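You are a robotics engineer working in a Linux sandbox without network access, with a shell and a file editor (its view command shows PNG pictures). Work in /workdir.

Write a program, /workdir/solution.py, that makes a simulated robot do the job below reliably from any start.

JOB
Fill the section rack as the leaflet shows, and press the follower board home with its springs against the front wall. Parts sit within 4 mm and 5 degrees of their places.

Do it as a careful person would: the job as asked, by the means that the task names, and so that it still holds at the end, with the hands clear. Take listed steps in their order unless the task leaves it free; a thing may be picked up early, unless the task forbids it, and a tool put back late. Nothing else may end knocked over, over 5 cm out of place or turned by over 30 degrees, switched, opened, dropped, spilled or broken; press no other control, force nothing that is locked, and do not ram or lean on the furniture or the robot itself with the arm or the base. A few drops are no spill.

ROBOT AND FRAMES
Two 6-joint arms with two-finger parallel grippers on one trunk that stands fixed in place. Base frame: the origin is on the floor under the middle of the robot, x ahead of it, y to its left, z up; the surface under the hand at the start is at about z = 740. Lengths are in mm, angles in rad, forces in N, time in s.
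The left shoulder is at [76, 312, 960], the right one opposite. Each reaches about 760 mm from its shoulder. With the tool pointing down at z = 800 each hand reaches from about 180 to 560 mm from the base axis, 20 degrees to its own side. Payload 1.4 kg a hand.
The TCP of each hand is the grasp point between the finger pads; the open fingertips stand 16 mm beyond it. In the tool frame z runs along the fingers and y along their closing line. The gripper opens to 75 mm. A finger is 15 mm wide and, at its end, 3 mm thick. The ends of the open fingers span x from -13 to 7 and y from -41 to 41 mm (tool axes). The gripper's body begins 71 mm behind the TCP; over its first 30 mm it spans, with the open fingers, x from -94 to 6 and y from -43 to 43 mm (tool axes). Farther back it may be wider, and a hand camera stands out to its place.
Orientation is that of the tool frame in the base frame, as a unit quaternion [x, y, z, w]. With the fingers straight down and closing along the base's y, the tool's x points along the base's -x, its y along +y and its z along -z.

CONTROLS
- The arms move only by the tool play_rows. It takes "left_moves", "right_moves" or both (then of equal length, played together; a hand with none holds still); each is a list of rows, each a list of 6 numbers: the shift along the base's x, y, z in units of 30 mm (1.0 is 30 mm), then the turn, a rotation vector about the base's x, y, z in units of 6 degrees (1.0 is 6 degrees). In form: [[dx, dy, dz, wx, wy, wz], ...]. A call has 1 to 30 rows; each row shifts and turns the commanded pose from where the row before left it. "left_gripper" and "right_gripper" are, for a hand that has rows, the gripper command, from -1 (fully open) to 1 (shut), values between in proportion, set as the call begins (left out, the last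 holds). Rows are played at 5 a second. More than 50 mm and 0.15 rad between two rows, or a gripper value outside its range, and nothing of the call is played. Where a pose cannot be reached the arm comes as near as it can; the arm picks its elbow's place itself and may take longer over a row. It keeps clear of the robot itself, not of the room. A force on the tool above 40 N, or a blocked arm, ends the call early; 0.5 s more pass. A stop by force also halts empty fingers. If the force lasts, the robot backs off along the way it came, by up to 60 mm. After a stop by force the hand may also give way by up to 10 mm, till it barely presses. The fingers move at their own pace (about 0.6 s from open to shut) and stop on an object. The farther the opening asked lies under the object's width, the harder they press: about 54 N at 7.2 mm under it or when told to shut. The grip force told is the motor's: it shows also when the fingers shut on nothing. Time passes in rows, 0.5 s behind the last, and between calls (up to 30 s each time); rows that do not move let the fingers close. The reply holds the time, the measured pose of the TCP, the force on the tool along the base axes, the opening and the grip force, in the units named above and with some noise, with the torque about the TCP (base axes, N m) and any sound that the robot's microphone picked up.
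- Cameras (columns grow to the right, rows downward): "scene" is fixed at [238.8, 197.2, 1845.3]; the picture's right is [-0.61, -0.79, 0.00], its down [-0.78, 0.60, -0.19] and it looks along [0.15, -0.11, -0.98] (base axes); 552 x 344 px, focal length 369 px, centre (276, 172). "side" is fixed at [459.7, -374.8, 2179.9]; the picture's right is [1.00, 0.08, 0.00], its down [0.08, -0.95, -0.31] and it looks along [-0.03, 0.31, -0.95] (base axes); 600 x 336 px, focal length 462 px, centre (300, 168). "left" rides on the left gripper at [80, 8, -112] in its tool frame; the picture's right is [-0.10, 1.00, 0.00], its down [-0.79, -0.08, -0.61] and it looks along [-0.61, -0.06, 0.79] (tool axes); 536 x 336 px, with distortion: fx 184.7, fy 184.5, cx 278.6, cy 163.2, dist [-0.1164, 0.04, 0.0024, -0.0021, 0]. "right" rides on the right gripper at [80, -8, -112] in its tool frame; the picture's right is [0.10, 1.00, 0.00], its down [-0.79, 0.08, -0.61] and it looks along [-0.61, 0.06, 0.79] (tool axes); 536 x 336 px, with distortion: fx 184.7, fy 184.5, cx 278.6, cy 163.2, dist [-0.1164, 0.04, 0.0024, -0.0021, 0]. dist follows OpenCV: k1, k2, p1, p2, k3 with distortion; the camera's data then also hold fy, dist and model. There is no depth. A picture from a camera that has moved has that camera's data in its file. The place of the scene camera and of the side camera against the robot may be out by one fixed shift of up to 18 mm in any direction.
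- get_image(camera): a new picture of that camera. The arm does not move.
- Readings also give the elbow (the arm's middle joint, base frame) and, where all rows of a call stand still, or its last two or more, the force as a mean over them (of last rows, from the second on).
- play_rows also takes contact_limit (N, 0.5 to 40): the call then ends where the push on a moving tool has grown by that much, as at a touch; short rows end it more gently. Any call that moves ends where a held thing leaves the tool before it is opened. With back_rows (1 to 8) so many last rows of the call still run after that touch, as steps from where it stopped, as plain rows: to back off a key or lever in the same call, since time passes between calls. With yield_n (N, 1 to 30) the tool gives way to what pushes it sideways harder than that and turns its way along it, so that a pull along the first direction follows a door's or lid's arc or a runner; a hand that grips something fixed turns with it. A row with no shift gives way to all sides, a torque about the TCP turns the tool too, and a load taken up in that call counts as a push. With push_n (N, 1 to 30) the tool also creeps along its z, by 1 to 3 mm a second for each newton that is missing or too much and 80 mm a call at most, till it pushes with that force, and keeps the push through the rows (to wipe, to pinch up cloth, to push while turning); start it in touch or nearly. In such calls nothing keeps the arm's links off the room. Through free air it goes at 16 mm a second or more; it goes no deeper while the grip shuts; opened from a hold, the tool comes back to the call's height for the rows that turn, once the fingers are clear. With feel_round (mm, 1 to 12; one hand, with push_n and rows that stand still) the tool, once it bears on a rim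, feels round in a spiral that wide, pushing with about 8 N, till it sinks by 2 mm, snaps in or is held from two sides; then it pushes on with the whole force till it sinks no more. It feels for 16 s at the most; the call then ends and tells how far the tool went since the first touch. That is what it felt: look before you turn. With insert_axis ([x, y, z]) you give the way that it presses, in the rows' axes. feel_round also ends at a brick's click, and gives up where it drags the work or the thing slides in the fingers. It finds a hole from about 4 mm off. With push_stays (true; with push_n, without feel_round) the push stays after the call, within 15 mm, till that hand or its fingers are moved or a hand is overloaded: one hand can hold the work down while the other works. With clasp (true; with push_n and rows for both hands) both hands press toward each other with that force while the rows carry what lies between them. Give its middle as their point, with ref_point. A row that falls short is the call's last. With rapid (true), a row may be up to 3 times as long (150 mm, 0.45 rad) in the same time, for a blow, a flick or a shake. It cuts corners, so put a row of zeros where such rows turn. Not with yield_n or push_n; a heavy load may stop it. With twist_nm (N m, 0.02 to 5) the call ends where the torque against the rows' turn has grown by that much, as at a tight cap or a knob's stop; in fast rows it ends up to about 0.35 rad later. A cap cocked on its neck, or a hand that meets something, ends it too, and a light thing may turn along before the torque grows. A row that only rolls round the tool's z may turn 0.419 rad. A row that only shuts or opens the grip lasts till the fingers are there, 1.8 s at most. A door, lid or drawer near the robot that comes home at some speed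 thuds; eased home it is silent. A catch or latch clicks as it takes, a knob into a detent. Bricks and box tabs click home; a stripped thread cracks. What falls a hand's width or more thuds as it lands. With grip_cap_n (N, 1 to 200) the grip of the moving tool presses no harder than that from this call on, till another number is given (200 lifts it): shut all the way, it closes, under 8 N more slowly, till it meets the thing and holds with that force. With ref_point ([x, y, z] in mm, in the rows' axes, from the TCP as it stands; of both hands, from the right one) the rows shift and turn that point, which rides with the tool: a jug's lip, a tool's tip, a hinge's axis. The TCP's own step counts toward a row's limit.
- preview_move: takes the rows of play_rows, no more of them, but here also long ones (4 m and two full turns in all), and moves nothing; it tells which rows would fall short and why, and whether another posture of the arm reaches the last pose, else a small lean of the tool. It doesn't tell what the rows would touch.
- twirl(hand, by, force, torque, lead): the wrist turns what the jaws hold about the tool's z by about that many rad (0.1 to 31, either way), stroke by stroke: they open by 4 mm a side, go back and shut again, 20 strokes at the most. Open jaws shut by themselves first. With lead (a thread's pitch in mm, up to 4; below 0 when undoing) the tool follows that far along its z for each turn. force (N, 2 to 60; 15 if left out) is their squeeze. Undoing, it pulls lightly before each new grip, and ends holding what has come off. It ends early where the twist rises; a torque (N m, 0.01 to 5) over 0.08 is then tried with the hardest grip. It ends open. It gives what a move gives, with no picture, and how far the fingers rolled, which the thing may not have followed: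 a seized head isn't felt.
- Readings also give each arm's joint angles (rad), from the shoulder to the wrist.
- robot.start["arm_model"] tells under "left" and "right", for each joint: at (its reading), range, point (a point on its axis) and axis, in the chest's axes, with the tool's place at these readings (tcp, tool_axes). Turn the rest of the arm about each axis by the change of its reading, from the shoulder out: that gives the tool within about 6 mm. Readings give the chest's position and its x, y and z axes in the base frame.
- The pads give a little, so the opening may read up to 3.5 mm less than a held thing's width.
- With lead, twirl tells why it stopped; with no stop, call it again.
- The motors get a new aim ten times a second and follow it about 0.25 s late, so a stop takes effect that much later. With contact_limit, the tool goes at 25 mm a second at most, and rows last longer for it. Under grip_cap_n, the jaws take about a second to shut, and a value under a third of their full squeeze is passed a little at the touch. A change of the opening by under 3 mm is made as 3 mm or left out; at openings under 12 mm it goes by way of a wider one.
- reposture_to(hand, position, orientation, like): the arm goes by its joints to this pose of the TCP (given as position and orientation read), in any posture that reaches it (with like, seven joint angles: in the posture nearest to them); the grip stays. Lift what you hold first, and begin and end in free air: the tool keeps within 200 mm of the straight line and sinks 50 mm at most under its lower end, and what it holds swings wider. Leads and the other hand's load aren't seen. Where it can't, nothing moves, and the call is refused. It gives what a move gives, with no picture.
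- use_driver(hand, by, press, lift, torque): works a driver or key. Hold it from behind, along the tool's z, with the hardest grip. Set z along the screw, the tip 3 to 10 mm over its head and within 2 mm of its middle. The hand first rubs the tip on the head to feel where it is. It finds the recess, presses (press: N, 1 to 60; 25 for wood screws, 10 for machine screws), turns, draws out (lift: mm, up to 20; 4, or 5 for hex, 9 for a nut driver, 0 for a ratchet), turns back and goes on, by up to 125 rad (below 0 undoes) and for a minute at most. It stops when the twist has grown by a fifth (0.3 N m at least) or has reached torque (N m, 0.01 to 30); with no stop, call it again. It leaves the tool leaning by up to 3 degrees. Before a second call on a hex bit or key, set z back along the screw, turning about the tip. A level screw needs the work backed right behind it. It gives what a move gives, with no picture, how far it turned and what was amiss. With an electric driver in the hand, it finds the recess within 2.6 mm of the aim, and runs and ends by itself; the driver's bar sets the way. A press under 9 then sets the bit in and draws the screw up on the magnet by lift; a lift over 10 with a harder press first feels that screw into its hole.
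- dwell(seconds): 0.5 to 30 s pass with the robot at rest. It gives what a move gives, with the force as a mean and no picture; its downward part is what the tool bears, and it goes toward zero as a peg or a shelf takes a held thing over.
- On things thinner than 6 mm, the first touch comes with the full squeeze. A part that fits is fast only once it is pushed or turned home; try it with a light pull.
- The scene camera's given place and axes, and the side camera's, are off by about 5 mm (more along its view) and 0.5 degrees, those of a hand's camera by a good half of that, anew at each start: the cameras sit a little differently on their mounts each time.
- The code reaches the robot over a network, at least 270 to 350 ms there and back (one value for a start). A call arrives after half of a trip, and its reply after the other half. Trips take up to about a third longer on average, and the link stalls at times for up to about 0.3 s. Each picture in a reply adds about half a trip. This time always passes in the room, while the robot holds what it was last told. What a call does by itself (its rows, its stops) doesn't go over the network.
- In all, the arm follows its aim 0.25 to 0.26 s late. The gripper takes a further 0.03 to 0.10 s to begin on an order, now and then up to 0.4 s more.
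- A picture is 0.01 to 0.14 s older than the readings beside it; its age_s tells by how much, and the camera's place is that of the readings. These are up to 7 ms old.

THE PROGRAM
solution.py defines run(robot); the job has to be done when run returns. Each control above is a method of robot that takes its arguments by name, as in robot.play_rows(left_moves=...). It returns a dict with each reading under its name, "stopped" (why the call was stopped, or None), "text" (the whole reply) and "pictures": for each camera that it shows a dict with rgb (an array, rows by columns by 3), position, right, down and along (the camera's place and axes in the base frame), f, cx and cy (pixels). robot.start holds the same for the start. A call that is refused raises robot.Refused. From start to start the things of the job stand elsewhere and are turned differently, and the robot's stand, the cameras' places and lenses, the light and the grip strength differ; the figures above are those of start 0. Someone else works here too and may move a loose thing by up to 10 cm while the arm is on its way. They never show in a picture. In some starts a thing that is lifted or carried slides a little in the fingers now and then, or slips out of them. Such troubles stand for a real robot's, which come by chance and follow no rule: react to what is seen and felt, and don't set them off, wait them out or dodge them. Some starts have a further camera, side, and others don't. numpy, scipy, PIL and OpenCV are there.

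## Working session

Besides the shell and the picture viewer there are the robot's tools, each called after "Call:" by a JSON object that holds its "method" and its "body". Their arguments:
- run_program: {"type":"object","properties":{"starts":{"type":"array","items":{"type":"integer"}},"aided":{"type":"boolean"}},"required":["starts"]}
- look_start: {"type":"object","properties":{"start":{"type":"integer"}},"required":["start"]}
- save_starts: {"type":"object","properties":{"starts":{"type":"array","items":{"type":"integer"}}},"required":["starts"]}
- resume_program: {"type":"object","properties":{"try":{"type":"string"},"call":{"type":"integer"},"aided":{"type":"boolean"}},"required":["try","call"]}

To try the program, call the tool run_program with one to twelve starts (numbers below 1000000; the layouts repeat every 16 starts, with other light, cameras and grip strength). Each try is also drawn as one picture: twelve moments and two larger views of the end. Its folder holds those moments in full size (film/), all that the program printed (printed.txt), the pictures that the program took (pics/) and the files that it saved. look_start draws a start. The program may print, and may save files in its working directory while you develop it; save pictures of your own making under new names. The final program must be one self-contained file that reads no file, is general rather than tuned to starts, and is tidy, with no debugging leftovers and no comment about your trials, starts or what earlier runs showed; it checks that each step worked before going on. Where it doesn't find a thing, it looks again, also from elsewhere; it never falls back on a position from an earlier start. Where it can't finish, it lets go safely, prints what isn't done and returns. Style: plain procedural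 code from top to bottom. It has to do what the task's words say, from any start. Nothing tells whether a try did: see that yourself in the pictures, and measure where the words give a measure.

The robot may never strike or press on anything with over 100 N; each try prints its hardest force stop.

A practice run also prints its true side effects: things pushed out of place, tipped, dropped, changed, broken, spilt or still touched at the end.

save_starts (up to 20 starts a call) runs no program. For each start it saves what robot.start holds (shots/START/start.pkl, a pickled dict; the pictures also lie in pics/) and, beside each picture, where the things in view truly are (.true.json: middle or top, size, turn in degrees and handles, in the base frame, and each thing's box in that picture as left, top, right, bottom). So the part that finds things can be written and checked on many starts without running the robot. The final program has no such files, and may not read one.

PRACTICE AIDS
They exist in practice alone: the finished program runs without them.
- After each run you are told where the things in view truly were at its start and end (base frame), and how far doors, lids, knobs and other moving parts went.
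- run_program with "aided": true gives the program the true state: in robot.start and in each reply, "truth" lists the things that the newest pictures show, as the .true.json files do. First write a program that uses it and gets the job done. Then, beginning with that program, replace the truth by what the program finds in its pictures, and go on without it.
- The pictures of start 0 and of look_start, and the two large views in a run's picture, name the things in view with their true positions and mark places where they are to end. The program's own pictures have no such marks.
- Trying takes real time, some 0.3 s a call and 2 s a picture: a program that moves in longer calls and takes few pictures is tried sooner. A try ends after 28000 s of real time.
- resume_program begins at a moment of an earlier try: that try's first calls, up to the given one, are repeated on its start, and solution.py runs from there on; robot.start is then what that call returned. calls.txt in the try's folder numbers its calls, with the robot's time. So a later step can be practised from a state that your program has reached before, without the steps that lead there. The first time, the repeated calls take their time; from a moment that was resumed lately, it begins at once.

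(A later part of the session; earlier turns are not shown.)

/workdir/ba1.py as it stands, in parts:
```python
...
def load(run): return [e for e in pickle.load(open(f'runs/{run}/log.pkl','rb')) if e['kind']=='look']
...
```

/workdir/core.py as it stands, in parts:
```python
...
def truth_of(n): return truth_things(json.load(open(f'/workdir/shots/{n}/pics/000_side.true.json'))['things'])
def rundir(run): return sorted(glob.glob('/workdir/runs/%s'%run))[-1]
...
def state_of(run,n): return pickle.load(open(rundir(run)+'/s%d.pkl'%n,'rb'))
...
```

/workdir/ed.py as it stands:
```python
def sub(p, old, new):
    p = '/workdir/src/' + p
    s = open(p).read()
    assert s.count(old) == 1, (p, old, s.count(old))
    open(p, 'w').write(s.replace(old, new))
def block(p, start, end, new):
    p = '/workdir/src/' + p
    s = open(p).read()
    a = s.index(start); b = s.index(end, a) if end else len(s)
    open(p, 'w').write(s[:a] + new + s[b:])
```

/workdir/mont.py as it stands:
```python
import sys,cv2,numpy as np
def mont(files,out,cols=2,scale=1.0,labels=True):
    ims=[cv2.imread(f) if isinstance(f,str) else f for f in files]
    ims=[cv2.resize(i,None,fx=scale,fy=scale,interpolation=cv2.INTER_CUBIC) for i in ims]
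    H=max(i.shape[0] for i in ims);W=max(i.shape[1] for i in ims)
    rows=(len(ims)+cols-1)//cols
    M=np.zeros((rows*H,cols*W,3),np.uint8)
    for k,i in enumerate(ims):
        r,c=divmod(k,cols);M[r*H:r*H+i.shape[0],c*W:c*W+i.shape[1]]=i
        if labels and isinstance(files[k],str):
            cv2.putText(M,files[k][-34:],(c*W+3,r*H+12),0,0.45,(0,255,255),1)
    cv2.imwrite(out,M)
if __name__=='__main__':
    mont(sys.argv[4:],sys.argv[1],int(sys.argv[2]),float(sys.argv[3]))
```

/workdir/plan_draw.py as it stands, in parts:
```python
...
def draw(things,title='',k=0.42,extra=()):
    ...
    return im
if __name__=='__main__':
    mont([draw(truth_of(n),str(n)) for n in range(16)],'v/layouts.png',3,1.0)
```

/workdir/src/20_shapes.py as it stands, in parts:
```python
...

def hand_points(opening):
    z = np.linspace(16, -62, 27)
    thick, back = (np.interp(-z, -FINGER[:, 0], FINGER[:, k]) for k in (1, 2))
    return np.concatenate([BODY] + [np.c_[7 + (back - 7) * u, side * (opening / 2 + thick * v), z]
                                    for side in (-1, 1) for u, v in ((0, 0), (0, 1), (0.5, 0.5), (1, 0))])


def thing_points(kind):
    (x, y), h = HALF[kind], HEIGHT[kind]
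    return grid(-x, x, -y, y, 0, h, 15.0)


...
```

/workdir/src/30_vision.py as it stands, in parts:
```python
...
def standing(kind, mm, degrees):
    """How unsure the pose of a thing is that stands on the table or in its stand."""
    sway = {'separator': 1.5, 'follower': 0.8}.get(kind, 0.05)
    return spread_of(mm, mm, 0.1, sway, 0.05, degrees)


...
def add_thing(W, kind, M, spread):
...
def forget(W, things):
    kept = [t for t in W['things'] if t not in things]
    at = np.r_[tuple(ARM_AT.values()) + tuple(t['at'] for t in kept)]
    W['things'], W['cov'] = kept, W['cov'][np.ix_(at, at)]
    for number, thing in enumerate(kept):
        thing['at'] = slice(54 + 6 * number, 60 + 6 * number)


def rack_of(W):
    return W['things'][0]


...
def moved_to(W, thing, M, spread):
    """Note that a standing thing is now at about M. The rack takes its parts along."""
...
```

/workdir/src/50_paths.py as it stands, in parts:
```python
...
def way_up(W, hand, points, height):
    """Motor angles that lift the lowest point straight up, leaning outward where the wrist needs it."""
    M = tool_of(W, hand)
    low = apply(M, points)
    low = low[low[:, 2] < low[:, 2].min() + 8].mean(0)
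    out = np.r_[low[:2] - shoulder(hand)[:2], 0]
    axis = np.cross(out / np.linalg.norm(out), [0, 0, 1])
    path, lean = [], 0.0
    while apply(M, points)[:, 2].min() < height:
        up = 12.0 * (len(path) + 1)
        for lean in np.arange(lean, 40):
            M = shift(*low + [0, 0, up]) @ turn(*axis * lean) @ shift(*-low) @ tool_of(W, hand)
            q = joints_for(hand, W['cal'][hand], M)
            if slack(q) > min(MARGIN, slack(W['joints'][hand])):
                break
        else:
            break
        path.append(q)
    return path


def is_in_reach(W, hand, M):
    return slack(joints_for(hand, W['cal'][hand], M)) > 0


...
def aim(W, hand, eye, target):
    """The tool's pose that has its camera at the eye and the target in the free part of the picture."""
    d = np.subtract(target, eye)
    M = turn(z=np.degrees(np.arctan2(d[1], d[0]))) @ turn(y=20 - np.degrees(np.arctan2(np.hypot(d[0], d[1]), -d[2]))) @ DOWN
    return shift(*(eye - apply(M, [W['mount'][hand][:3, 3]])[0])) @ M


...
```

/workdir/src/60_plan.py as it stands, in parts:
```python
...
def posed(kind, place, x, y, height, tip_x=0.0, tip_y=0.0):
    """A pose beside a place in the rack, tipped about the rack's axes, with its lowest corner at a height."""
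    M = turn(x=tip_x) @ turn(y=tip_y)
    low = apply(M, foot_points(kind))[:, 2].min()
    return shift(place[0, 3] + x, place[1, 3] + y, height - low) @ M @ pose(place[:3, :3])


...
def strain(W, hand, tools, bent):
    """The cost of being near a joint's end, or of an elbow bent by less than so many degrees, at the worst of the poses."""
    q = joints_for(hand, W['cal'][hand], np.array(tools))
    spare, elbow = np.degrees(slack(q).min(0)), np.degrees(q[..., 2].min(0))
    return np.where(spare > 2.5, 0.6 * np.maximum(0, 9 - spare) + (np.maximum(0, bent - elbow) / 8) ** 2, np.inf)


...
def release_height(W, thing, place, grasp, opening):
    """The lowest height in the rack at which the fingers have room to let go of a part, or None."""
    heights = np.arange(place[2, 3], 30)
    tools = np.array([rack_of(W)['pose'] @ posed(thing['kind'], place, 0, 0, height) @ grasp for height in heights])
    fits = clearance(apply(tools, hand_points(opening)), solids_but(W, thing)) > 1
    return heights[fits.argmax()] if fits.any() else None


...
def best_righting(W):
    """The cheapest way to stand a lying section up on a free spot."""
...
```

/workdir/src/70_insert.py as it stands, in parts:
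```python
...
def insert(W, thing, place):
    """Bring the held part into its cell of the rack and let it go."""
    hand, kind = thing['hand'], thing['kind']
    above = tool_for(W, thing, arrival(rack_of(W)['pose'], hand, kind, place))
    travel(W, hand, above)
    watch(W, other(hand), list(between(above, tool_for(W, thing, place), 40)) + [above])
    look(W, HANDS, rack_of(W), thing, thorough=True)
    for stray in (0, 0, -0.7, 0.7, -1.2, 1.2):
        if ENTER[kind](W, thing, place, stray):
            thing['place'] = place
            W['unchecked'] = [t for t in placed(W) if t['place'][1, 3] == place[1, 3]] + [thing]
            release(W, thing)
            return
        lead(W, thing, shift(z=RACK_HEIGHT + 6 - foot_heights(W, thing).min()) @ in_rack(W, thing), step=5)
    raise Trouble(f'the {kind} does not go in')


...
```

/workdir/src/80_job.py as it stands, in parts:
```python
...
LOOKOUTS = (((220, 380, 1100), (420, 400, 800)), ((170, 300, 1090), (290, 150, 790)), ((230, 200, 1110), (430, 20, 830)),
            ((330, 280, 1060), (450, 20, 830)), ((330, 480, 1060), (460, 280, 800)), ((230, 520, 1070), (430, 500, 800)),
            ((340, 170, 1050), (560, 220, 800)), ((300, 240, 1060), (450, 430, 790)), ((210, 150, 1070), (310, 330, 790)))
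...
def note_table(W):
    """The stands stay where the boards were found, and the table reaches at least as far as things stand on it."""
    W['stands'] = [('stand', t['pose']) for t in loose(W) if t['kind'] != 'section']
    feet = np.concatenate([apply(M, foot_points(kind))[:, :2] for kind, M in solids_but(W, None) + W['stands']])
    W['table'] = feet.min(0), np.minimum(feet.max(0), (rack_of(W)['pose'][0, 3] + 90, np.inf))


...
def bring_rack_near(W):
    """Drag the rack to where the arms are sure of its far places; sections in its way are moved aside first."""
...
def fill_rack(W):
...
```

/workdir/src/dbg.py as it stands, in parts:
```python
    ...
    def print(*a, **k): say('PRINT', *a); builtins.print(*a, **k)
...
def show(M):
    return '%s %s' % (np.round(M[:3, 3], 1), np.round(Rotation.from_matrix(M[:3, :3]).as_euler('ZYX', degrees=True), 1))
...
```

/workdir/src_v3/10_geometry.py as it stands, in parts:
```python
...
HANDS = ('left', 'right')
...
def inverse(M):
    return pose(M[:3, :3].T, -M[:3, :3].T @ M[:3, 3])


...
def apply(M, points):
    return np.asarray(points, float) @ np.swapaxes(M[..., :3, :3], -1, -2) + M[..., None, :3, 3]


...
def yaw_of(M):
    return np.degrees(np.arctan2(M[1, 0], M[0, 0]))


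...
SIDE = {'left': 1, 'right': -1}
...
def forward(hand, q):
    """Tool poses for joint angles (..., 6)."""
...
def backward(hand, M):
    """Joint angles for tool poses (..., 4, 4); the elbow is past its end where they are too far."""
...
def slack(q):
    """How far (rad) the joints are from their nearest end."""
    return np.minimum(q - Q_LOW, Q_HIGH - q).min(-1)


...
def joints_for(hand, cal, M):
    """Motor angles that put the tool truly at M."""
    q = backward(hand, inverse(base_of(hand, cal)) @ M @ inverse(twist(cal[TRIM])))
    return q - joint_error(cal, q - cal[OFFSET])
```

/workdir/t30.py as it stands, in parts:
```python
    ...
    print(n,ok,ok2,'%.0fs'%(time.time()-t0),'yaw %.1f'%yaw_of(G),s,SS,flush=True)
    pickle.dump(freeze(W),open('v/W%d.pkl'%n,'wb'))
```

```bash
cd /workdir; cat > t40.py <<'EOF'
from core import *
import collections
out=pickle.load(open(rundir('034*')+'/probe.pkl','rb'))
print(collections.Counter(w for _,_,w in out))
pts=hand_points(75)
for P,k,w in sorted([o for o in out if o[1]],key=lambda o:o[0][o[1]-1][1,3])[::3]:
    M=P[k-1]; X=apply(M,pts); q=backward('right',M); low=X[X[:,2]<910]
    print(w[-12:],np.degrees(q).round(),'minx',X[X[:,0].argmin()].round(),'low',low[low[:,0].argmin()].round() if len(low) else None)
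EOF
python3 t40.py
```

```text
Counter({'': 156, "the arm would meet the robot's body": 64})
robot's body [-75.  25. 139.  16.  43.   1.] minx [  68. -525.  904.] low [  68. -525.  904.]
robot's body [-35.  -9. 148.  35.  88. -95.] minx [ 122. -523.  958.] low [ 146. -425.  888.]
robot's body [-52. -26. 137.  58.  81.   4.] minx [  69. -330. 1031.] low [ 144. -423.  910.]
robot's body [ 19. -56. 152.  64. 120. -69.] minx [  79. -295. 1092.] low None
robot's body [  5. -46. 142.  49. 115.  13.] minx [  82. -307. 1005.] low None
robot's body [  9. -41. 148.  65.  93. -92.] minx [ 122. -253. 1098.] low [ 158. -347.  910.]
robot's body [-60.  -5. 142.  68.  29.   1.] minx [  88. -442. 1021.] low None
robot's body [-46.   4. 151.  34.  44.  14.] minx [ 107. -306.  959.] low [ 159. -366.  897.]
robot's body [ 15. -53. 151.  56.  89. -42.] minx [  73. -374.  991.] low [ 153. -270.  908.]
robot's body [-41. -25. 156.  60.  41. -81.] minx [  49. -380.  896.] low [  49. -380.  896.]
robot's body [ 30. -40. 138.  60. 110.   2.] minx [  58. -280. 1025.] low None
robot's body [-15. -45. 160.  50.  80.  67.] minx [ 106. -299. 1050.] low [ 122. -273.  909.]
robot's body [ 61.  32. 140.  41. 146.  17.] minx [  80. -241.  897.] low [  80. -241.  897.]
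robot's body [ 59. -31. 170.  11. 133. -26.] minx [  70. -214.  964.] low [ 104. -325.  907.]
robot's body [ 51.  13. 127.  74. 117.  50.] minx [  63. -134.  973.] low [ 154. -145.  891.]
robot's body [ 64. -15. 142.  49. 127.   2.] minx [  77. -254.  986.] low [ 145. -174.  909.]
robot's body [ 30. -15. 144.  40.  82.   4.] minx [  92. -233.  980.] low [ 172. -147.  910.]
robot's body [ 40. -35. 154.  27.  92.  -8.] minx [  95. -262.  938.] low [ 115. -247.  902.]
robot's body [ 69.  12. 124.  50. 109. -11.] minx [ 110.  -62. 1035.] low [ 120. -104.  901.]
robot's body [ 48.   1. 152.  -1.  85. -93.] minx [ 154. -151.  982.] low [ 162. -109.  891.]
robot's body [ 41.  15. 149. -24.  98.  61.] minx [152. -73. 843.] low [152. -73. 843.]
robot's body [ 77.  27. 153. -59. 131. -45.] minx [ 61. -25. 907.] low [ 61. -25. 907.]
```

```bash
cd /workdir && cat > t40.py <<'EOF'
from core import *
out=pickle.load(open(rundir('034*')+'/probe.pkl','rb'))
bad=np.array([P[k-1] for P,k,w in out if k]); good=np.concatenate([P[:k-1] if k else P for P,k,w in out])
marks=np.array([(102,-28,-133),(102,28,-133),(102,-28,-89),(102,28,-89),(-94,-46,-62),(-94,46,-62),(0,-41,16),(0,41,16),(-80,0,-200)],float)
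for name,pts in (('all',hand_points(75)),('marks',marks)):
  for Z in (900,920,940,960):
    def feats(M):
        X=apply(M,pts); return np.where(X[...,2]<Z,X[...,0],999).min(-1), X[...,0].min(-1)
    f1,f2=feats(bad); g1,g2=feats(good)
    res=[]
    for a in range(140,200,5):
        b=f2[f1>=a].max() if (f1>=a).any() else 0
        res.append((a,round(b),round(((g1<a)|(g2<=b)).mean(),2)))
    print(name,Z,res)
X=apply(bad,hand_points(75)); f1=np.where(X[...,2]<920,X[...,0],999).min(-1)
for M,x in zip(bad[f1>160],X[f1>160]): print(np.degrees(backward('right',M)).round(),x[x[:,0].argmin()].round())
EOF
python3 t40.py
```

```text
all 900 [(140, 154, np.float64(0.3)), (145, 154, np.float64(0.3)), (150, 154, np.float64(0.3)), (155, 154, np.float64(0.3)), (160, 154, np.float64(0.3)), (165, 118, np.float64(0.15)), (170, 118, np.float64(0.16)), (175, 118, np.float64(0.16)), (180, 118, np.float64(0.17)), (185, 118, np.float64(0.17)), (190, 118, np.float64(0.18)), (195, 118, np.float64(0.18))]
all 920 [(140, 154, np.float64(0.3)), (145, 154, np.float64(0.3)), (150, 154, np.float64(0.3)), (155, 154, np.float64(0.3)), (160, 154, np.float64(0.3)), (165, 100, np.float64(0.13)), (170, 100, np.float64(0.14)), (175, 100, np.float64(0.15)), (180, 100, np.float64(0.15)), (185, 100, np.float64(0.16)), (190, 100, np.float64(0.17)), (195, 100, np.float64(0.18))]
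all 940 [(140, 154, np.float64(0.3)), (145, 154, np.float64(0.3)), (150, 154, np.float64(0.3)), (155, 154, np.float64(0.3)), (160, 154, np.float64(0.3)), (165, 100, np.float64(0.15)), (170, 100, np.float64(0.16)), (175, 100, np.float64(0.17)), (180, 100, np.float64(0.18)), (185, 100, np.float64(0.19)), (190, 100, np.float64(0.2)), (195, 100, np.float64(0.21))]
all 960 [(140, 154, np.float64(0.3)), (145, 154, np.float64(0.3)), (150, 154, np.float64(0.3)), (155, 154, np.float64(0.3)), (160, 154, np.float64(0.3)), (165, 100, np.float64(0.17)), (170, 100, np.float64(0.19)), (175, 100, np.float64(0.2)), (180, 100, np.float64(0.21)), (185, 100, np.float64(0.22)), (190, 100, np.float64(0.24)), (195, 100, np.float64(0.25))]
marks 900 [(140, 171, np.float64(0.41)), (145, 171, np.float64(0.41)), (150, 171, np.float64(0.41)), (155, 171, np.float64(0.41)), (160, 171, np.float64(0.41)), (165, 171, np.float64(0.41)), (170, 171, np.float64(0.41)), (175, 159, np.float64(0.32)), (180, 125, np.float64(0.18)), (185, 125, np.float64(0.18)), (190, 125, np.float64(0.18)), (195, 125, np.float64(0.19))]
marks 920 [(140, 171, np.float64(0.41)), (145, 171, np.float64(0.41)), (150, 171, np.float64(0.41)), (155, 171, np.float64(0.41)), (160, 171, np.float64(0.41)), (165, 171, np.float64(0.41)), (170, 171, np.float64(0.41)), (175, 159, np.float64(0.33)), (180, 115, np.float64(0.17)), (185, 107, np.float64(0.16)), (190, 107, np.float64(0.16)), (195, 107, np.float64(0.17))]
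marks 940 [(140, 171, np.float64(0.41)), (145, 171, np.float64(0.41)), (150, 171, np.float64(0.41)), (155, 171, np.float64(0.41)), (160, 171, np.float64(0.41)), (165, 171, np.float64(0.41)), (170, 171, np.float64(0.41)), (175, 115, np.float64(0.18)), (180, 115, np.float64(0.19)), (185, 100, np.float64(0.18)), (190, 100, np.float64(0.18)), (195, 100, np.float64(0.19))]
marks 960 [(140, 171, np.float64(0.41)), (145, 171, np.float64(0.41)), (150, 171, np.float64(0.41)), (155, 171, np.float64(0.41)), (160, 171, np.float64(0.41)), (165, 171, np.float64(0.41)), (170, 171, np.float64(0.41)), (175, 100, np.float64(0.18)), (180, 100, np.float64(0.19)), (185, 100, np.float64(0.2)), (190, 100, np.float64(0.21)), (195, 100, np.float64(0.23))]
[ 19. -56. 152.  64. 120. -69.] [  79. -295. 1092.]
[ 18. -44. 140.  51.  91.   7.] [  70. -250. 1016.]
[-30. -16. 144.  40.  79.   1.] [  98. -344.  970.]
[-38.  -5. 137.  55.  67.  -8.] [  91. -363.  998.]
[ 33. -32. 141.  49. 107.  13.] [  78. -231.  995.]
[-25.  -5. 133.  71.  42. -24.] [ 100. -354. 1011.]
[  5. -46. 142.  49. 115.  13.] [  82. -307. 1005.]
[ 16. -48. 137.  65. 109.  19.] [  43. -295. 1035.]
[ 30. -40. 138.  60. 110.   2.] [  58. -280. 1025.]
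[ 30. -15. 144.  40.  82.   4.] [  92. -233.  980.]
[-27. -26. 138.  54.  43. -17.] [  98. -304. 1020.]
[ 48.   1. 152.  -1.  85. -93.] [ 154. -151.  982.]
[ 61. -39. 140.  52. 119.  14.] [  50. -240.  997.]
[-60.  -5. 142.  68.  29.   1.] [  88. -442. 1021.]
[-25. -39. 138.  76.  80.  45.] [  90. -218. 1084.]
```

```bash
cd /workdir && python3 - <<'EOF'
from ed import *
sub('20_shapes.py', "def thing_points(kind):", '''def is_off_body(hand, q):
    """Whether the hand and its camera keep clear of the robot's shoulders and of the wider deck below them."""
    X = apply(forward(hand, q), CORNERS)
    return (X[..., 0] > np.where(X[..., 2] < 920, 185, 110)).all(-1)


def thing_points(kind):''')
sub('20_shapes.py', "\n\n\ndef hand_points(", "\nCORNERS = [(x, s * y, z) for x, y, z in ((102, 28, -133), (102, 28, -89), (-94, 46, -62), (0, 41, 16), (-80, 0, -200)) for s in (-1, 1)]\n\n\ndef hand_points(")
sub('60_plan.py', "    return np.where(spare > 2.5, 0.6 * np.maximum(0, 9 - spare) + (np.maximum(0, bent - elbow) / 8) ** 2, np.inf)",
"    cost = 0.6 * np.maximum(0, 9 - spare) + (np.maximum(0, bent - elbow) / 8) ** 2\n    return np.where((spare > 2.5) & is_off_body(hand, q).all(0), cost, np.inf)")
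sub('50_paths.py', "    return slack(joints_for(hand, W['cal'][hand], M)) > 0\n", "    q = joints_for(hand, W['cal'][hand], M)\n    return slack(q) > 0 and is_off_body(hand, q)\n")
EOF
cat > t31.py <<'EOF'
import core
from core import *
from plan_draw import draw
def world(n):
    W=pickle.load(open('v/W%d.pkl'%(48+n),'rb')); W['unchecked']=[]
    forget(W,W['things'])
    for k,M in truth_of(n): add_thing(W,k,M,standing(k,1,1))
    note_table(W)
    return W
S=[];EX=[]
def fmove(W,way):
    t=way['thing']; S.append('[%s %s%d %s %.1f (%.0f,%.0f)>(%.0f,%.0f,%.0f)]'%({3.0:'wall',11.5:'drag'}.get(way['width'],'move'),t['kind'][:3],W['things'].index(t),way['hand'][0],way['cost'],*t['pose'][:2,3],*way['goal'][:2,3],yaw_of(inverse(t['pose'])@way['goal'])))
    moved_to(W,t,way['goal'],np.zeros(6)); EX.append((t['kind'],way['goal']))
def fpick(W,way):
    t=way['thing']; q=joints_for(way['hand'],W['cal'][way['hand']],rack_of(W)['pose']@posed(t['kind'],way['goal'],0,0,110)@way['grasp'])
    h=release_height(W,t,way['goal'],way['grasp'],way['width']+4)
    S.append('%s%d:%.1f/%.0f/h%.0f'%(way['hand'][0],W['things'].index(t),way['cost'],np.degrees(q[2]),h-way['goal'][2,3]))
def finsert(W,t,place):
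    t['place']=place; t['pose']=rack_of(W)['pose']@place
core.move,core.drag,core.lift,core.insert=fmove,fmove,fpick,finsert
core.make_room=core.grab=core.seat_parts=lambda *a:0
if __name__=='__main__':
  for n in map(int,sys.argv[1:]):
    S.clear();EX.clear(); W=world(n); t0=t1=time.time()
    try: bring_rack_near(W); t1=time.time(); fill_rack(W)
    except Trouble as e: S.append('TROUBLE %s'%e)
    print(n,'%.0fs+%.0fs'%(t1-t0,time.time()-t1),' '.join(S),flush=True)
    cv2.imwrite('v/plan%02d.png'%n,draw(truth_of(n),str(n),extra=EX))
EOF
(python3 t31.py 0 1 2 3 4 5 6 7 > v/p1.txt & python3 t31.py 8 9 10 11 12 13 14 15 > v/p2.txt; wait); cat v/p1.txt v/p2.txt; python3 - <<'EOF'
from core import *
W=state_of('032_start13',2); t0=time.time()
way=best_righting(W); print(time.time()-t0, way['hand'], way['cost'], show(way['grasp']), show(way['goal']), show(way['thing']['pose']@way['lie']@way['grasp']))
for h in HANDS: print([bool(is_in_reach(W,h,aim(W,h,np.array(e)*[1,SIDE[h],1],np.array(t)*[1,SIDE[h],1]))) for e,t in LOOKOUTS])
EOF
```

```text
0 15s+3s [move sec11 r 0.9 (306,-75)>(316,-192,15)] [drag rac0 l 7.7 (501,31)>(401,11,0)] l1:0.0/67/h0 l2:0.1/60/h0 l3:0.5/64/h0 l6:0.0/82/h7 l8:0.7/76/h9 l10:0.2/81/h2 l11:1.3/74/h3 r7:0.2/61/h2 l9:2.2/74/h3 l4:3.4/90/h0 [wall sec5 r 3.8 (648,-176)>(532,-192,15)] r5:1.9/75/h3 TROUBLE no follower can be brought to its place
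1 11s+1s [move sec11 r 0.9 (298,-12)>(300,-142,-0)] [drag rac0 l 7.3 (486,77)>(366,57,0)] l1:0.3/66/h0 l2:0.0/68/h0 l3:0.0/82/h0 l6:0.2/71/h6 r7:1.8/59/h12 l8:0.2/74/h2 r9:0.8/58/h3 l10:0.0/85/h1 r11:0.4/67/h2 l4:0.3/97/h1 r5:2.3/100/h2 r12:0.2/65/h16
2 5s+1s [drag rac0 l 7.3 (481,37)>(381,17,-0)] l1:1.7/62/h0 l2:0.3/61/h0 l3:0.0/74/h0 r7:0.9/62/h11 l6:1.0/61/h7 r9:0.3/60/h2 l8:0.4/73/h0 r11:0.0/66/h1 l10:0.3/74/h2 l4:1.0/109/h0 r5:2.2/109/h3 r12:0.0/64/h16
3 4s+1s [drag rac0 r 6.6 (448,-11)>(368,9,0)] l1:0.6/60/h0 l2:0.2/62/h0 l3:0.0/68/h0 r5:0.5/65/h8 l6:0.7/61/h11 r7:0.3/77/h0 l8:0.3/65/h2 r9:0.0/72/h1 l10:0.2/78/h2 r11:0.0/82/h1 l4:0.9/102/h2 r12:0.0/77/h15
4 4s+2s [drag rac0 l 6.4 (440,129)>(400,129,0)] l3:0.2/72/h0 l1:0.0/75/h0 l2:0.0/87/h0 l6:0.5/70/h8 l8:1.3/72/h3 l10:0.3/84/h2 l11:1.3/71/h3 l4:0.3/88/h2 l9:0.6/79/h3 r7:0.6/61/h3 [move sec5 r 1.9 (539,-92)>(351,-72,-15)] l5:0.0/105/h1 r12:1.2/64/h14
5 1s+1s l1:0.2/62/h0 l2:0.0/68/h0 l3:0.0/81/h0 l4:0.4/79/h5 r5:1.6/59/h12 l6:0.0/67/h1 r7:0.6/62/h3 l8:0.0/82/h1 r11:0.2/66/h2 r9:0.0/73/h1 [wall sec10 l 3.8 (195,262)>(239,242,45)] l10:0.0/92/h1 r12:0.2/70/h16
6 2s+1s l3:0.0/75/h0 l1:0.0/78/h0 l2:0.0/89/h0 l6:0.5/73/h8 l8:1.0/72/h4 l10:0.3/86/h2 l9:1.0/73/h3 l11:0.2/89/h2 l4:0.6/82/h3 r7:1.0/59/h3 l5:2.5/107/h4 r12:1.6/59/h17
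7 4s+1s [drag rac0 l 6.6 (451,54)>(411,34,0)] l1:2.1/59/h0 l2:0.4/62/h0 l3:0.0/69/h0 l4:1.0/62/h4 r9:2.6/59/h12 l6:0.4/72/h0 r7:1.1/58/h3 l8:0.3/74/h2 r11:0.4/61/h2 l10:0.0/81/h1 r5:1.4/75/h1 r12:0.3/61/h16
8 4s+2s [drag rac0 l 5.9 (406,-10)>(366,-50,-0)] l1:1.4/57/h0 l2:0.5/60/h0 l3:0.2/59/h0 r7:0.0/96/h7 r9:0.2/80/h8 r11:0.0/89/h1 r5:0.4/75/h2 l4:0.2/63/h2 l6:2.5/76/h4 l8:0.0/69/h1 [move sec10 l 0.5 (249,242)>(247,212,45)] l10:1.8/77/h3 r12:1.8/62/h14
9 7s+1s [drag rac0 l 7.7 (506,78)>(366,118,0)] l1:0.4/72/h0 l3:0.0/81/h0 l2:0.0/97/h0 l6:0.5/75/h8 l8:0.8/72/h7 l4:0.3/89/h2 l10:0.6/86/h0 l11:0.2/93/h2 r7:0.6/62/h3 r9:0.4/64/h2 r5:4.5/74/h2 r12:0.8/63/h13
10 3s+1s [drag rac0 l 6.4 (441,-26)>(401,-46,-0)] l1:2.1/63/h0 l2:0.8/60/h0 l3:0.3/61/h0 r5:0.8/63/h7 l4:2.2/57/h12 r7:0.2/72/h0 l6:0.9/61/h3 r9:0.2/76/h2 l8:0.4/63/h2 r11:0.0/84/h1 l10:0.0/64/h1 r12:0.0/85/h16
11 9s+3s [move sec10 l 0.5 (245,196)>(230,273,-0)] [drag rac0 l 6.7 (453,83)>(373,83,0)] l1:0.2/63/h0 l2:0.0/71/h0 l3:0.0/85/h0 l6:0.4/74/h5 r5:2.3/60/h12 l8:0.2/75/h2 r9:1.0/59/h3 l10:0.0/83/h1 r7:0.4/61/h2 l4:0.3/102/h2 TROUBLE no section can be brought to its place
12 10s+2s [move sec11 r 0.6 (313,-241)>(345,-272,30)] [drag rac0 r 7.5 (495,-64)>(395,-64,-0)] l1:1.9/56/h0 l2:0.8/59/h0 l3:0.4/58/h0 r7:1.0/67/h4 l6:1.9/57/h12 r9:0.3/79/h1 l8:0.9/61/h3 r11:0.3/90/h0 l10:0.4/62/h2 [wall sec4 l 3.9 (624,190)>(505,142,-0)] l4:0.1/61/h1 [wall sec5 r 3.8 (639,-283)>(525,-252,-15)] r5:0.2/104/h0 r12:0.3/92/h16
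13 3s+1s [drag rac0 r 6.2 (431,11)>(351,11,0)] l1:0.3/64/h0 l2:0.0/66/h0 l3:0.0/73/h0 l4:0.4/61/h9 r5:0.8/71/h4 l6:0.0/67/h1 r7:0.4/63/h2 l8:0.0/76/h1 r9:0.2/75/h2 l10:0.0/86/h1 r11:0.0/83/h1 r12:0.0/76/h16
14 2s+1s [drag rac0 l 5.6 (400,-49)>(360,-29,-0)] l1:0.9/60/h0 l2:0.3/65/h0 l3:0.0/66/h0 r5:0.7/63/h11 l4:1.1/59/h11 r7:0.2/68/h2 l6:0.4/64/h2 l8:0.0/68/h1 r9:0.0/79/h1 l10:0.0/76/h1 r11:0.0/86/h1 r12:0.0/84/h16
15 4s+3s [drag rac0 l 7.3 (485,102)>(425,102,0)] l1:2.5/62/h0 l3:0.2/66/h0 l2:0.2/83/h0 l6:1.5/63/h10 l8:2.9/68/h4 l10:0.3/71/h2 l11:0.9/74/h0 r9:1.3/60/h4 [wall sec4 l 4.2 (685,230)>(519,292,-0)] l4:0.0/83/h0 r7:2.5/79/h2 [wall sec5 r 4.1 (675,-135)>(519,-142,-0)] [wall sec5 l 5.9 (519,-142)>(519,292,-0)] l5:0.0/86/h1 r12:1.2/62/h14
0.7133333683013916 right 6.136803253670812 [ 52.5 -26.9  60. ] [-90.  60. 180.] [ 310.9 -220.3  740. ] [-47.1   0.    0. ] [ 325.  -261.   790.9] [177.9 -30.  180. ]
[True, True, True, True, True, True, True, True, True]
[True, True, True, True, True, True, True, True, True]
```

```bash
cd /workdir && ls && wc -l src/*.py && cat build.sh && cat src/0*.py src/10_geometry.py src/20_shapes.py
```

```text
__pycache__
aik.py
ba1.py
ba2.py
ba3.py
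ba4.py
ba5.pkl
ba5.py
build.sh
core.py
ed.py
ex
ex.py
fit5.pkl
kin.py
lib0.py
mont.py
pics
plan_draw.py
runs
shots
solution.py
src
src_old
src_v2
src_v3
start0
t1.py
t10.py
t11.py
t12.py
t13.py
t14.py
t15.py
t16.py
t17.py
t18.py
t19.py
t2.py
t20.py
t21.py
t22.py
t3.py
t30.py
t31.py
t32.py
t33.py
t34.py
t35.py
t36.py
t37.py
t38.py
t39.py
t4.py
t40.py
t5.py
t6.py
t7.py
t8.py
t9.py
v
vis0.py
  182 src/10_geometry.py
  137 src/20_shapes.py
  310 src/30_vision.py
  159 src/35_search.py
  126 src/40_motion.py
   90 src/50_paths.py
  256 src/60_plan.py
  133 src/65_handle.py
  169 src/70_insert.py
  151 src/80_job.py
  130 src/dbg.py
 1843 total
#!/bin/bash
# dev build: sources + helpers + the given run file
cat /workdir/src/[0-8]*.py /workdir/src/dbg.py "$@" > /workdir/solution.py
python3 -m py_compile /workdir/solution.py
from itertools import product

import cv2
import numpy as np
from scipy.fft import fft2, ifft2
from scipy.ndimage import gaussian_filter
from scipy.spatial import cKDTree
from scipy.spatial.transform import Rotation

HANDS = ('left', 'right')
TABLE = 740.0
DOWN = np.diag([-1.0, 1.0, -1.0, 1.0])


class Trouble(Exception):
    """A step has not worked out."""


def need(condition, otherwise):
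    if not condition:
        raise Trouble(otherwise)


# ---------------------------------------------------------------- poses

def pose(R=np.eye(3), p=(0, 0, 0)):
    M = np.eye(4)
    M[:3, :3], M[:3, 3] = R, p
    return M


def shift(x=0.0, y=0.0, z=0.0):
    return pose(p=(x, y, z))


def twist(v):
    """Pose from a shift (mm) and a rotation vector (rad)."""
    return pose(cv2.Rodrigues(np.array(v[3:], float))[0], v[:3])


def turn(x=0.0, y=0.0, z=0.0):
    """Pose from a rotation vector in degrees."""
    return twist(np.r_[0, 0, 0, np.radians([x, y, z])])


def about(axis, angles):
    """Poses turned about one axis (0, 1 or 2) by angles in rad."""
    M = np.zeros(np.shape(angles) + (4, 4)) + np.eye(4)
    a, b = (axis + 1) % 3, (axis + 2) % 3
    M[..., a, a] = M[..., b, b] = np.cos(angles)
    M[..., b, a], M[..., a, b] = np.sin(angles), -np.sin(angles)
    return M


def untwist(M):
    return np.r_[M[:3, 3], Rotation.from_matrix(M[:3, :3]).as_rotvec()]


def inverse(M):
    return pose(M[:3, :3].T, -M[:3, :3].T @ M[:3, 3])


def carry(M):
    """The matrix that takes a twist in the frame M to the same motion as a twist in M's parent frame."""
    A = np.kron(np.eye(2), M[:3, :3])
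    A[:3, 3:] = np.cross(M[:3, 3], M[:3, :3].T).T
    return A


def apply(M, points):
    return np.asarray(points, float) @ np.swapaxes(M[..., :3, :3], -1, -2) + M[..., None, :3, 3]


def spread_of(x, y, z, about_x, about_y, about_z):
    return np.r_[x, y, z, np.radians([about_x, about_y, about_z])]


def yaw_of(M):
    return np.degrees(np.arctan2(M[1, 0], M[0, 0]))


def upright(M, z):
    return shift(M[0, 3], M[1, 3], z) @ turn(z=yaw_of(M))


def grid(x0, x1, y0, y1, z0, z1, step=20.0):
    axes = [np.linspace(a, b, int(np.ceil((b - a) / step)) + 1) for a, b in ((x0, x1), (y0, y1), (z0, z1))]
    return np.stack(np.meshgrid(*axes), -1).reshape(-1, 3)


def between(A, B, step=10.0):
    """Poses on the straight way from A to B, without A."""
    v = untwist(inverse(A) @ B)
    n = int(max(np.linalg.norm(v[:3]), 200 * np.linalg.norm(v[3:])) / step) + 1
    return np.array([A @ twist(v * k / n) for k in range(1, n + 1)])


# ---------------------------------------------------------------- arms

SIDE = {'left': 1, 'right': -1}
Q_LOW = np.array([-2.583, -1.536, 0.035, -1.536, 0.035, -2.059])
Q_HIGH = np.array([3.019, 2.059, 3.054, 1.536, 3.107, 2.059])
UPPER_ARM, FOREARM, FOREARM_BEND = 264.0, np.hypot(245, 60), np.arctan2(60, 245)
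WRIST_LINK, WRIST_TO_TCP = 74.0, np.array([44.0, 0.0, 166.35])


def other(hand):
    return HANDS[hand == 'left']


def shoulder(hand):
    return np.array([60.0, 300.0 * SIDE[hand], 960.0])


def forward(hand, q):
    """Tool poses for joint angles (..., 6)."""
    s, q = SIDE[hand], np.asarray(q, float)
    heading, fore = -s * q[..., 0], q[..., 1] + q[..., 2] - FOREARM_BEND
    lean = np.pi - q[..., 1] - q[..., 2] - q[..., 3]
    r = 20 + UPPER_ARM * np.sin(q[..., 1]) + FOREARM * np.sin(fore) + WRIST_LINK * np.sin(lean)
    z = UPPER_ARM * np.cos(q[..., 1]) + FOREARM * np.cos(fore) - WRIST_LINK * np.cos(lean)
    M = about(2, heading) @ about(1, -lean) @ about(0, s * (q[..., 4] - np.pi / 2)) @ about(2, s * q[..., 5]) @ DOWN
    M[..., :3, 3] = (np.stack([r * np.cos(heading), r * np.sin(heading), z], -1)
                     + shoulder(hand) + M[..., :3, :3] @ WRIST_TO_TCP)
    return M


def backward(hand, M):
    """Joint angles for tool poses (..., 4, 4); the elbow is past its end where they are too far."""
    s, R = SIDE[hand], M[..., :3, :3]
    w = M[..., :3, 3] - R @ WRIST_TO_TCP - shoulder(hand)
    heading = np.arctan2(w[..., 1], w[..., 0])
    c, n, d = np.cos(heading), np.sin(heading), R[..., 2]
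    lean = np.arctan2(d[..., 0] * c + d[..., 1] * n, -d[..., 2])
    r = np.hypot(w[..., 0], w[..., 1]) - 20 - WRIST_LINK * np.sin(lean)
    z = w[..., 2] + WRIST_LINK * np.cos(lean)
    bend = np.arccos(np.clip((r * r + z * z - UPPER_ARM ** 2 - FOREARM ** 2) / (2 * UPPER_ARM * FOREARM), -1, 1))
    q2 = np.arctan2(r, z) - np.arctan2(FOREARM * np.sin(bend), UPPER_ARM + FOREARM * np.cos(bend))
    q3 = np.where(bend > 0.2, bend + FOREARM_BEND, -1.0)
    q4 = np.pi - lean - q2 - bend - FOREARM_BEND
    q5 = np.pi / 2 + s * np.arcsin(np.clip(d[..., 1] * c - d[..., 0] * n, -1, 1))
    x0 = np.stack([-np.cos(lean) * c, -np.cos(lean) * n, -np.sin(lean)], -1)
    q6 = -s * np.arctan2((np.cross(x0, R[..., 0]) * d).sum(-1), (x0 * R[..., 0]).sum(-1))
    return np.stack([-s * heading, q2, q3, q4, q5, q6], -1)


def slack(q):
    """How far (rad) the joints are from their nearest end."""
    return np.minimum(q - Q_LOW, Q_HIGH - q).min(-1)


def loads(q):
    """The arm's own weight on shoulder, elbow and wrist, each about 1 when stretched out."""
    upper, fore, hand = np.sin(q[..., 1]), np.sin(q[..., 1] + q[..., 2] - 0.15), np.sin(q[..., 1:4].sum(-1))
    return np.stack([0.55 * upper + 0.4 * fore + 0.1 * hand, 0.8 * fore + 0.25 * hand, hand], -1)


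# An arm's calibration: where the hand truly is, against what the motors read.
OFFSET, SAG, BASE, MOUNT, TRIM = slice(0, 6), slice(6, 9), slice(9, 15), slice(15, 21), slice(21, 27)
TRIM_SPREAD = spread_of(0.6, 0.6, 0.6, 0.2, 0.2, 0.2)
ARM_SPREAD = np.r_[np.radians([0.6, 0.8, 0.8, 3.5, 2.5, 3.0]), np.radians([0.5] * 3), spread_of(12, 8, 4, 0.4, 0.6, 0.1),
                   spread_of(2, 2, 3, 0.3, 0.3, 0.3), TRIM_SPREAD]


def joint_error(cal, q):
    error = np.zeros_like(q) + cal[OFFSET]
    error[..., 1:4] += cal[SAG] * (loads(q) - [0.6, 0.7, 0.0])
    return error


def base_of(hand, cal):
    return shift(*shoulder(hand)) @ twist(cal[BASE]) @ shift(*-shoulder(hand))


def true_tool(hand, cal, q):
    return base_of(hand, cal) @ forward(hand, q + joint_error(cal, q)) @ twist(cal[TRIM])


def joints_for(hand, cal, M):
    """Motor angles that put the tool truly at M."""
    q = backward(hand, inverse(base_of(hand, cal)) @ M @ inverse(twist(cal[TRIM])))
    return q - joint_error(cal, q - cal[OFFSET])


# ---------------------------------------------------------------- shapes
# Each thing has its origin in the middle of its foot, x along its length and z up.
# The rack's x runs along the separators and its front wall is at -y. The follower's springs are at its -y.

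RACK_HEIGHT, RACK_FLOOR, RACK_INNER = 116.0, 6.0, (109.0, 114.0)
SLOTS = (62.4, 11.0, -40.4)
HALF = {'rack': (121, 125), 'section': (54, 24), 'lying section': (54, 54), 'separator': (113, 1), 'follower': (108, 5),
        'stand': (118, 40)}
HEIGHT = {'rack': RACK_HEIGHT, 'section': 108.0, 'lying section': 48.0, 'separator': 88.0, 'follower': 108.0}
FOOT = {kind: TABLE + 8 * (kind in ('separator', 'follower')) for kind in HEIGHT}
NOTCH = 19.4
PLAIN, TOP, GROOVE = 0, 1, 2

# A finger from its tip back: z, thickness and the x of its slanted edge, in the tool frame.
FINGER = np.array([(16, 2.5, -3), (0, 6.5, -9), (-20, 12.5, -25), (-40, 20.5, -43), (-52, 24, -60), (-62, 24, -94)])


def box(x0, x1, y0, y1, z0, z1):
    return [(x0, y0, z0), (x1, y1, z1)]


def outline(x, y, z, style):
    """A level rectangle, run so that its inside lies to the left."""
    c = [(-x, -y, z), (x, -y, z), (x, y, z), (-x, y, z)]
    return [(c[k], c[(k + 1) % 4], style) for k in range(4)]


def shape_of(kind):
    """Edges (from, to, style) and solid boxes of a thing."""
    (x, y), h = HALF[kind], HEIGHT[kind]
    edges = outline(x, y, 0, PLAIN) + [((s * x, t * y, 0), (s * x, t * y, h), PLAIN) for s in (-1, 1) for t in (-1, 1)]
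    boxes = [box(-x, x, -y, y, 0, h)]
    if kind == 'rack':
        a, b = RACK_INNER
        edges += outline(x, y, h, TOP) + [(q, p, style) for p, q, style in outline(a, b, h, TOP)]
        boxes = [box(-x, -a, -y, y, 0, h), box(a, x, -y, y, 0, h), box(-a, a, -y, -b, 0, h), box(-a, a, b, y, 0, h),
                 box(-14, 14, -b, b, 0, RACK_FLOOR), box(-a, -93, -b, b, 0, RACK_FLOOR), box(93, a, -b, b, 0, RACK_FLOOR)]
        for s in (-1, 1):
            edges += [((s * 14, -s * b, RACK_FLOOR), (s * 14, s * b, RACK_FLOOR), TOP),
                      ((s * 93, s * b, RACK_FLOOR), (s * 93, -s * b, RACK_FLOOR), TOP),
                      ((16, s * b, 0), (91, s * b, 0), PLAIN), ((-16, s * b, 0), (-91, s * b, 0), PLAIN)]
            edges += [((s * a, slot, 22), (s * a, slot, h - 8), GROOVE) for slot in SLOTS]
    elif kind == 'section':
        edges = [e for e in edges if e[0][0] == e[1][0]]
        boxes = [box(-x, x, -NOTCH, NOTCH, 0, h), box(-x, -46, -y, y, 0, h), box(46, x, -y, y, 0, h)]
        for s in (-1, 1):
            edges += [((s * x, -s * y, h), (s * x, s * y, h), TOP),
                      ((s * 36, s * NOTCH, h), (-s * 36, s * NOTCH, h), TOP),
                      ((s * 53, s * y, h), (s * 47, s * y, h), TOP), ((-s * 47, s * y, h), (-s * 53, s * y, h), TOP),
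                      ((s * 36, s * NOTCH, 0), (-s * 36, s * NOTCH, 0), PLAIN)]
    elif kind == 'lying section':
        edges = [e for e in edges if e[0][0] == e[1][0]]
        boxes = [box(-x, x, -y, y, 0, 24), box(-x, -51, -y, y, 0, h), box(51, x, -y, y, 0, h),
                 box(-x, x, -y, -51, 0, 24 + NOTCH), box(-x, x, 51, y, 0, 24 + NOTCH)]
        edges += outline(51, 51, 24.3, PLAIN)
        for s in (-1, 1):
            edges += [((s * x, -s * y, h), (s * x, s * y, h), TOP),
                      ((s * 36, s * y, 24 + NOTCH), (-s * 36, s * y, 24 + NOTCH), TOP),
                      ((s * 36, s * y, 24 - NOTCH), (-s * 36, s * y, 24 - NOTCH), PLAIN)]
    else:
        edges += outline(x, y, h, TOP)
    return edges, boxes


def sampled(kind, step=5.0):
    """Points along the edges of a thing with their directions and styles, and its boxes."""
    edges, boxes = shape_of(kind)
    points, along, styles, numbers = [], [], [], []
    for number, (p, q, style) in enumerate(edges):
        d = np.subtract(q, p)
        n = max(2, int(np.linalg.norm(d) / step))
        points += [p + d * (k + 0.5) / n for k in range(n)]
        along += [d / np.linalg.norm(d)] * n
        styles += [style] * n
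        numbers += [number] * n
    return {'points': np.array(points), 'along': np.array(along), 'style': np.array(styles),
            'edge': np.array(numbers), 'boxes': np.array(boxes, float)}


SHAPES = {kind: sampled(kind) for kind in HEIGHT}


def finger_points(side, opening):
    return np.array([(x, side * (opening / 2 + y), z) for z, thick, back in FINGER
                     for x in (back, 7) for y in (0, thick)], float)


def hand_boxes(opening):
    w = opening / 2
    return np.array([box(-94, 8, -46, 46, -220, -62), box(60, 102, -28, 28, -133, -89), box(-10, 7, -w - 7, w + 7, -5, 16),
                     box(-30, 7, -w - 14, w + 14, -25, -5), box(-62, 7, -w - 24, w + 24, -62, -25)], float)


BODY = np.r_[grid(-94, 8, -46, 46, -101, -62), grid(60, 102, -28, 28, -133, -89), grid(-80, -8, -36, 36, -200, -125, 40)]
CORNERS = [(x, s * y, z) for x, y, z in ((102, 28, -133), (102, 28, -89), (-94, 46, -62), (0, 41, 16), (-80, 0, -200)) for s in (-1, 1)]


def hand_points(opening):
    z = np.linspace(16, -62, 27)
    thick, back = (np.interp(-z, -FINGER[:, 0], FINGER[:, k]) for k in (1, 2))
    return np.concatenate([BODY] + [np.c_[7 + (back - 7) * u, side * (opening / 2 + thick * v), z]
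                                    for side in (-1, 1) for u, v in ((0, 0), (0, 1), (0.5, 0.5), (1, 0))])


def is_off_body(hand, q):
    """Whether the hand and its camera keep clear of the robot's shoulders and of the wider deck below them."""
    X = apply(forward(hand, q), CORNERS)
    return (X[..., 0] > np.where(X[..., 2] < 920, 185, 110)).all(-1)


def thing_points(kind):
    (x, y), h = HALF[kind], HEIGHT[kind]
    return grid(-x, x, -y, y, 0, h, 15.0)


def foot_points(kind):
    x, y = HALF[kind]
    return grid(-x, x, -y, y, 0, 0, 15.0)


def clearance(points, solids):
    """Least distance of points (..., n, 3) from the table and from solids (kind, pose); below 0 inside."""
    least = points[..., 2].min(-1) - TABLE
    for kind, M in solids:
        local = apply(inverse(M), points)
        for low, high in SHAPES[kind]['boxes']:
            out = np.abs(local - (low + high) / 2) - (high - low) / 2
            least = np.minimum(least, (np.linalg.norm(np.maximum(out, 0), axis=-1) + np.minimum(out.max(-1), 0)).min(-1))
    return least


def gap(points, kind, M):
    """Least level distance of points (..., n, 3) from the ground that a thing covers."""
    out = np.abs(apply(inverse(M), points)[..., :2]) - HALF[kind]
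    return np.linalg.norm(np.maximum(out, 0), axis=-1).min(-1)cat: 'src/0*.py': No such file or directory
```

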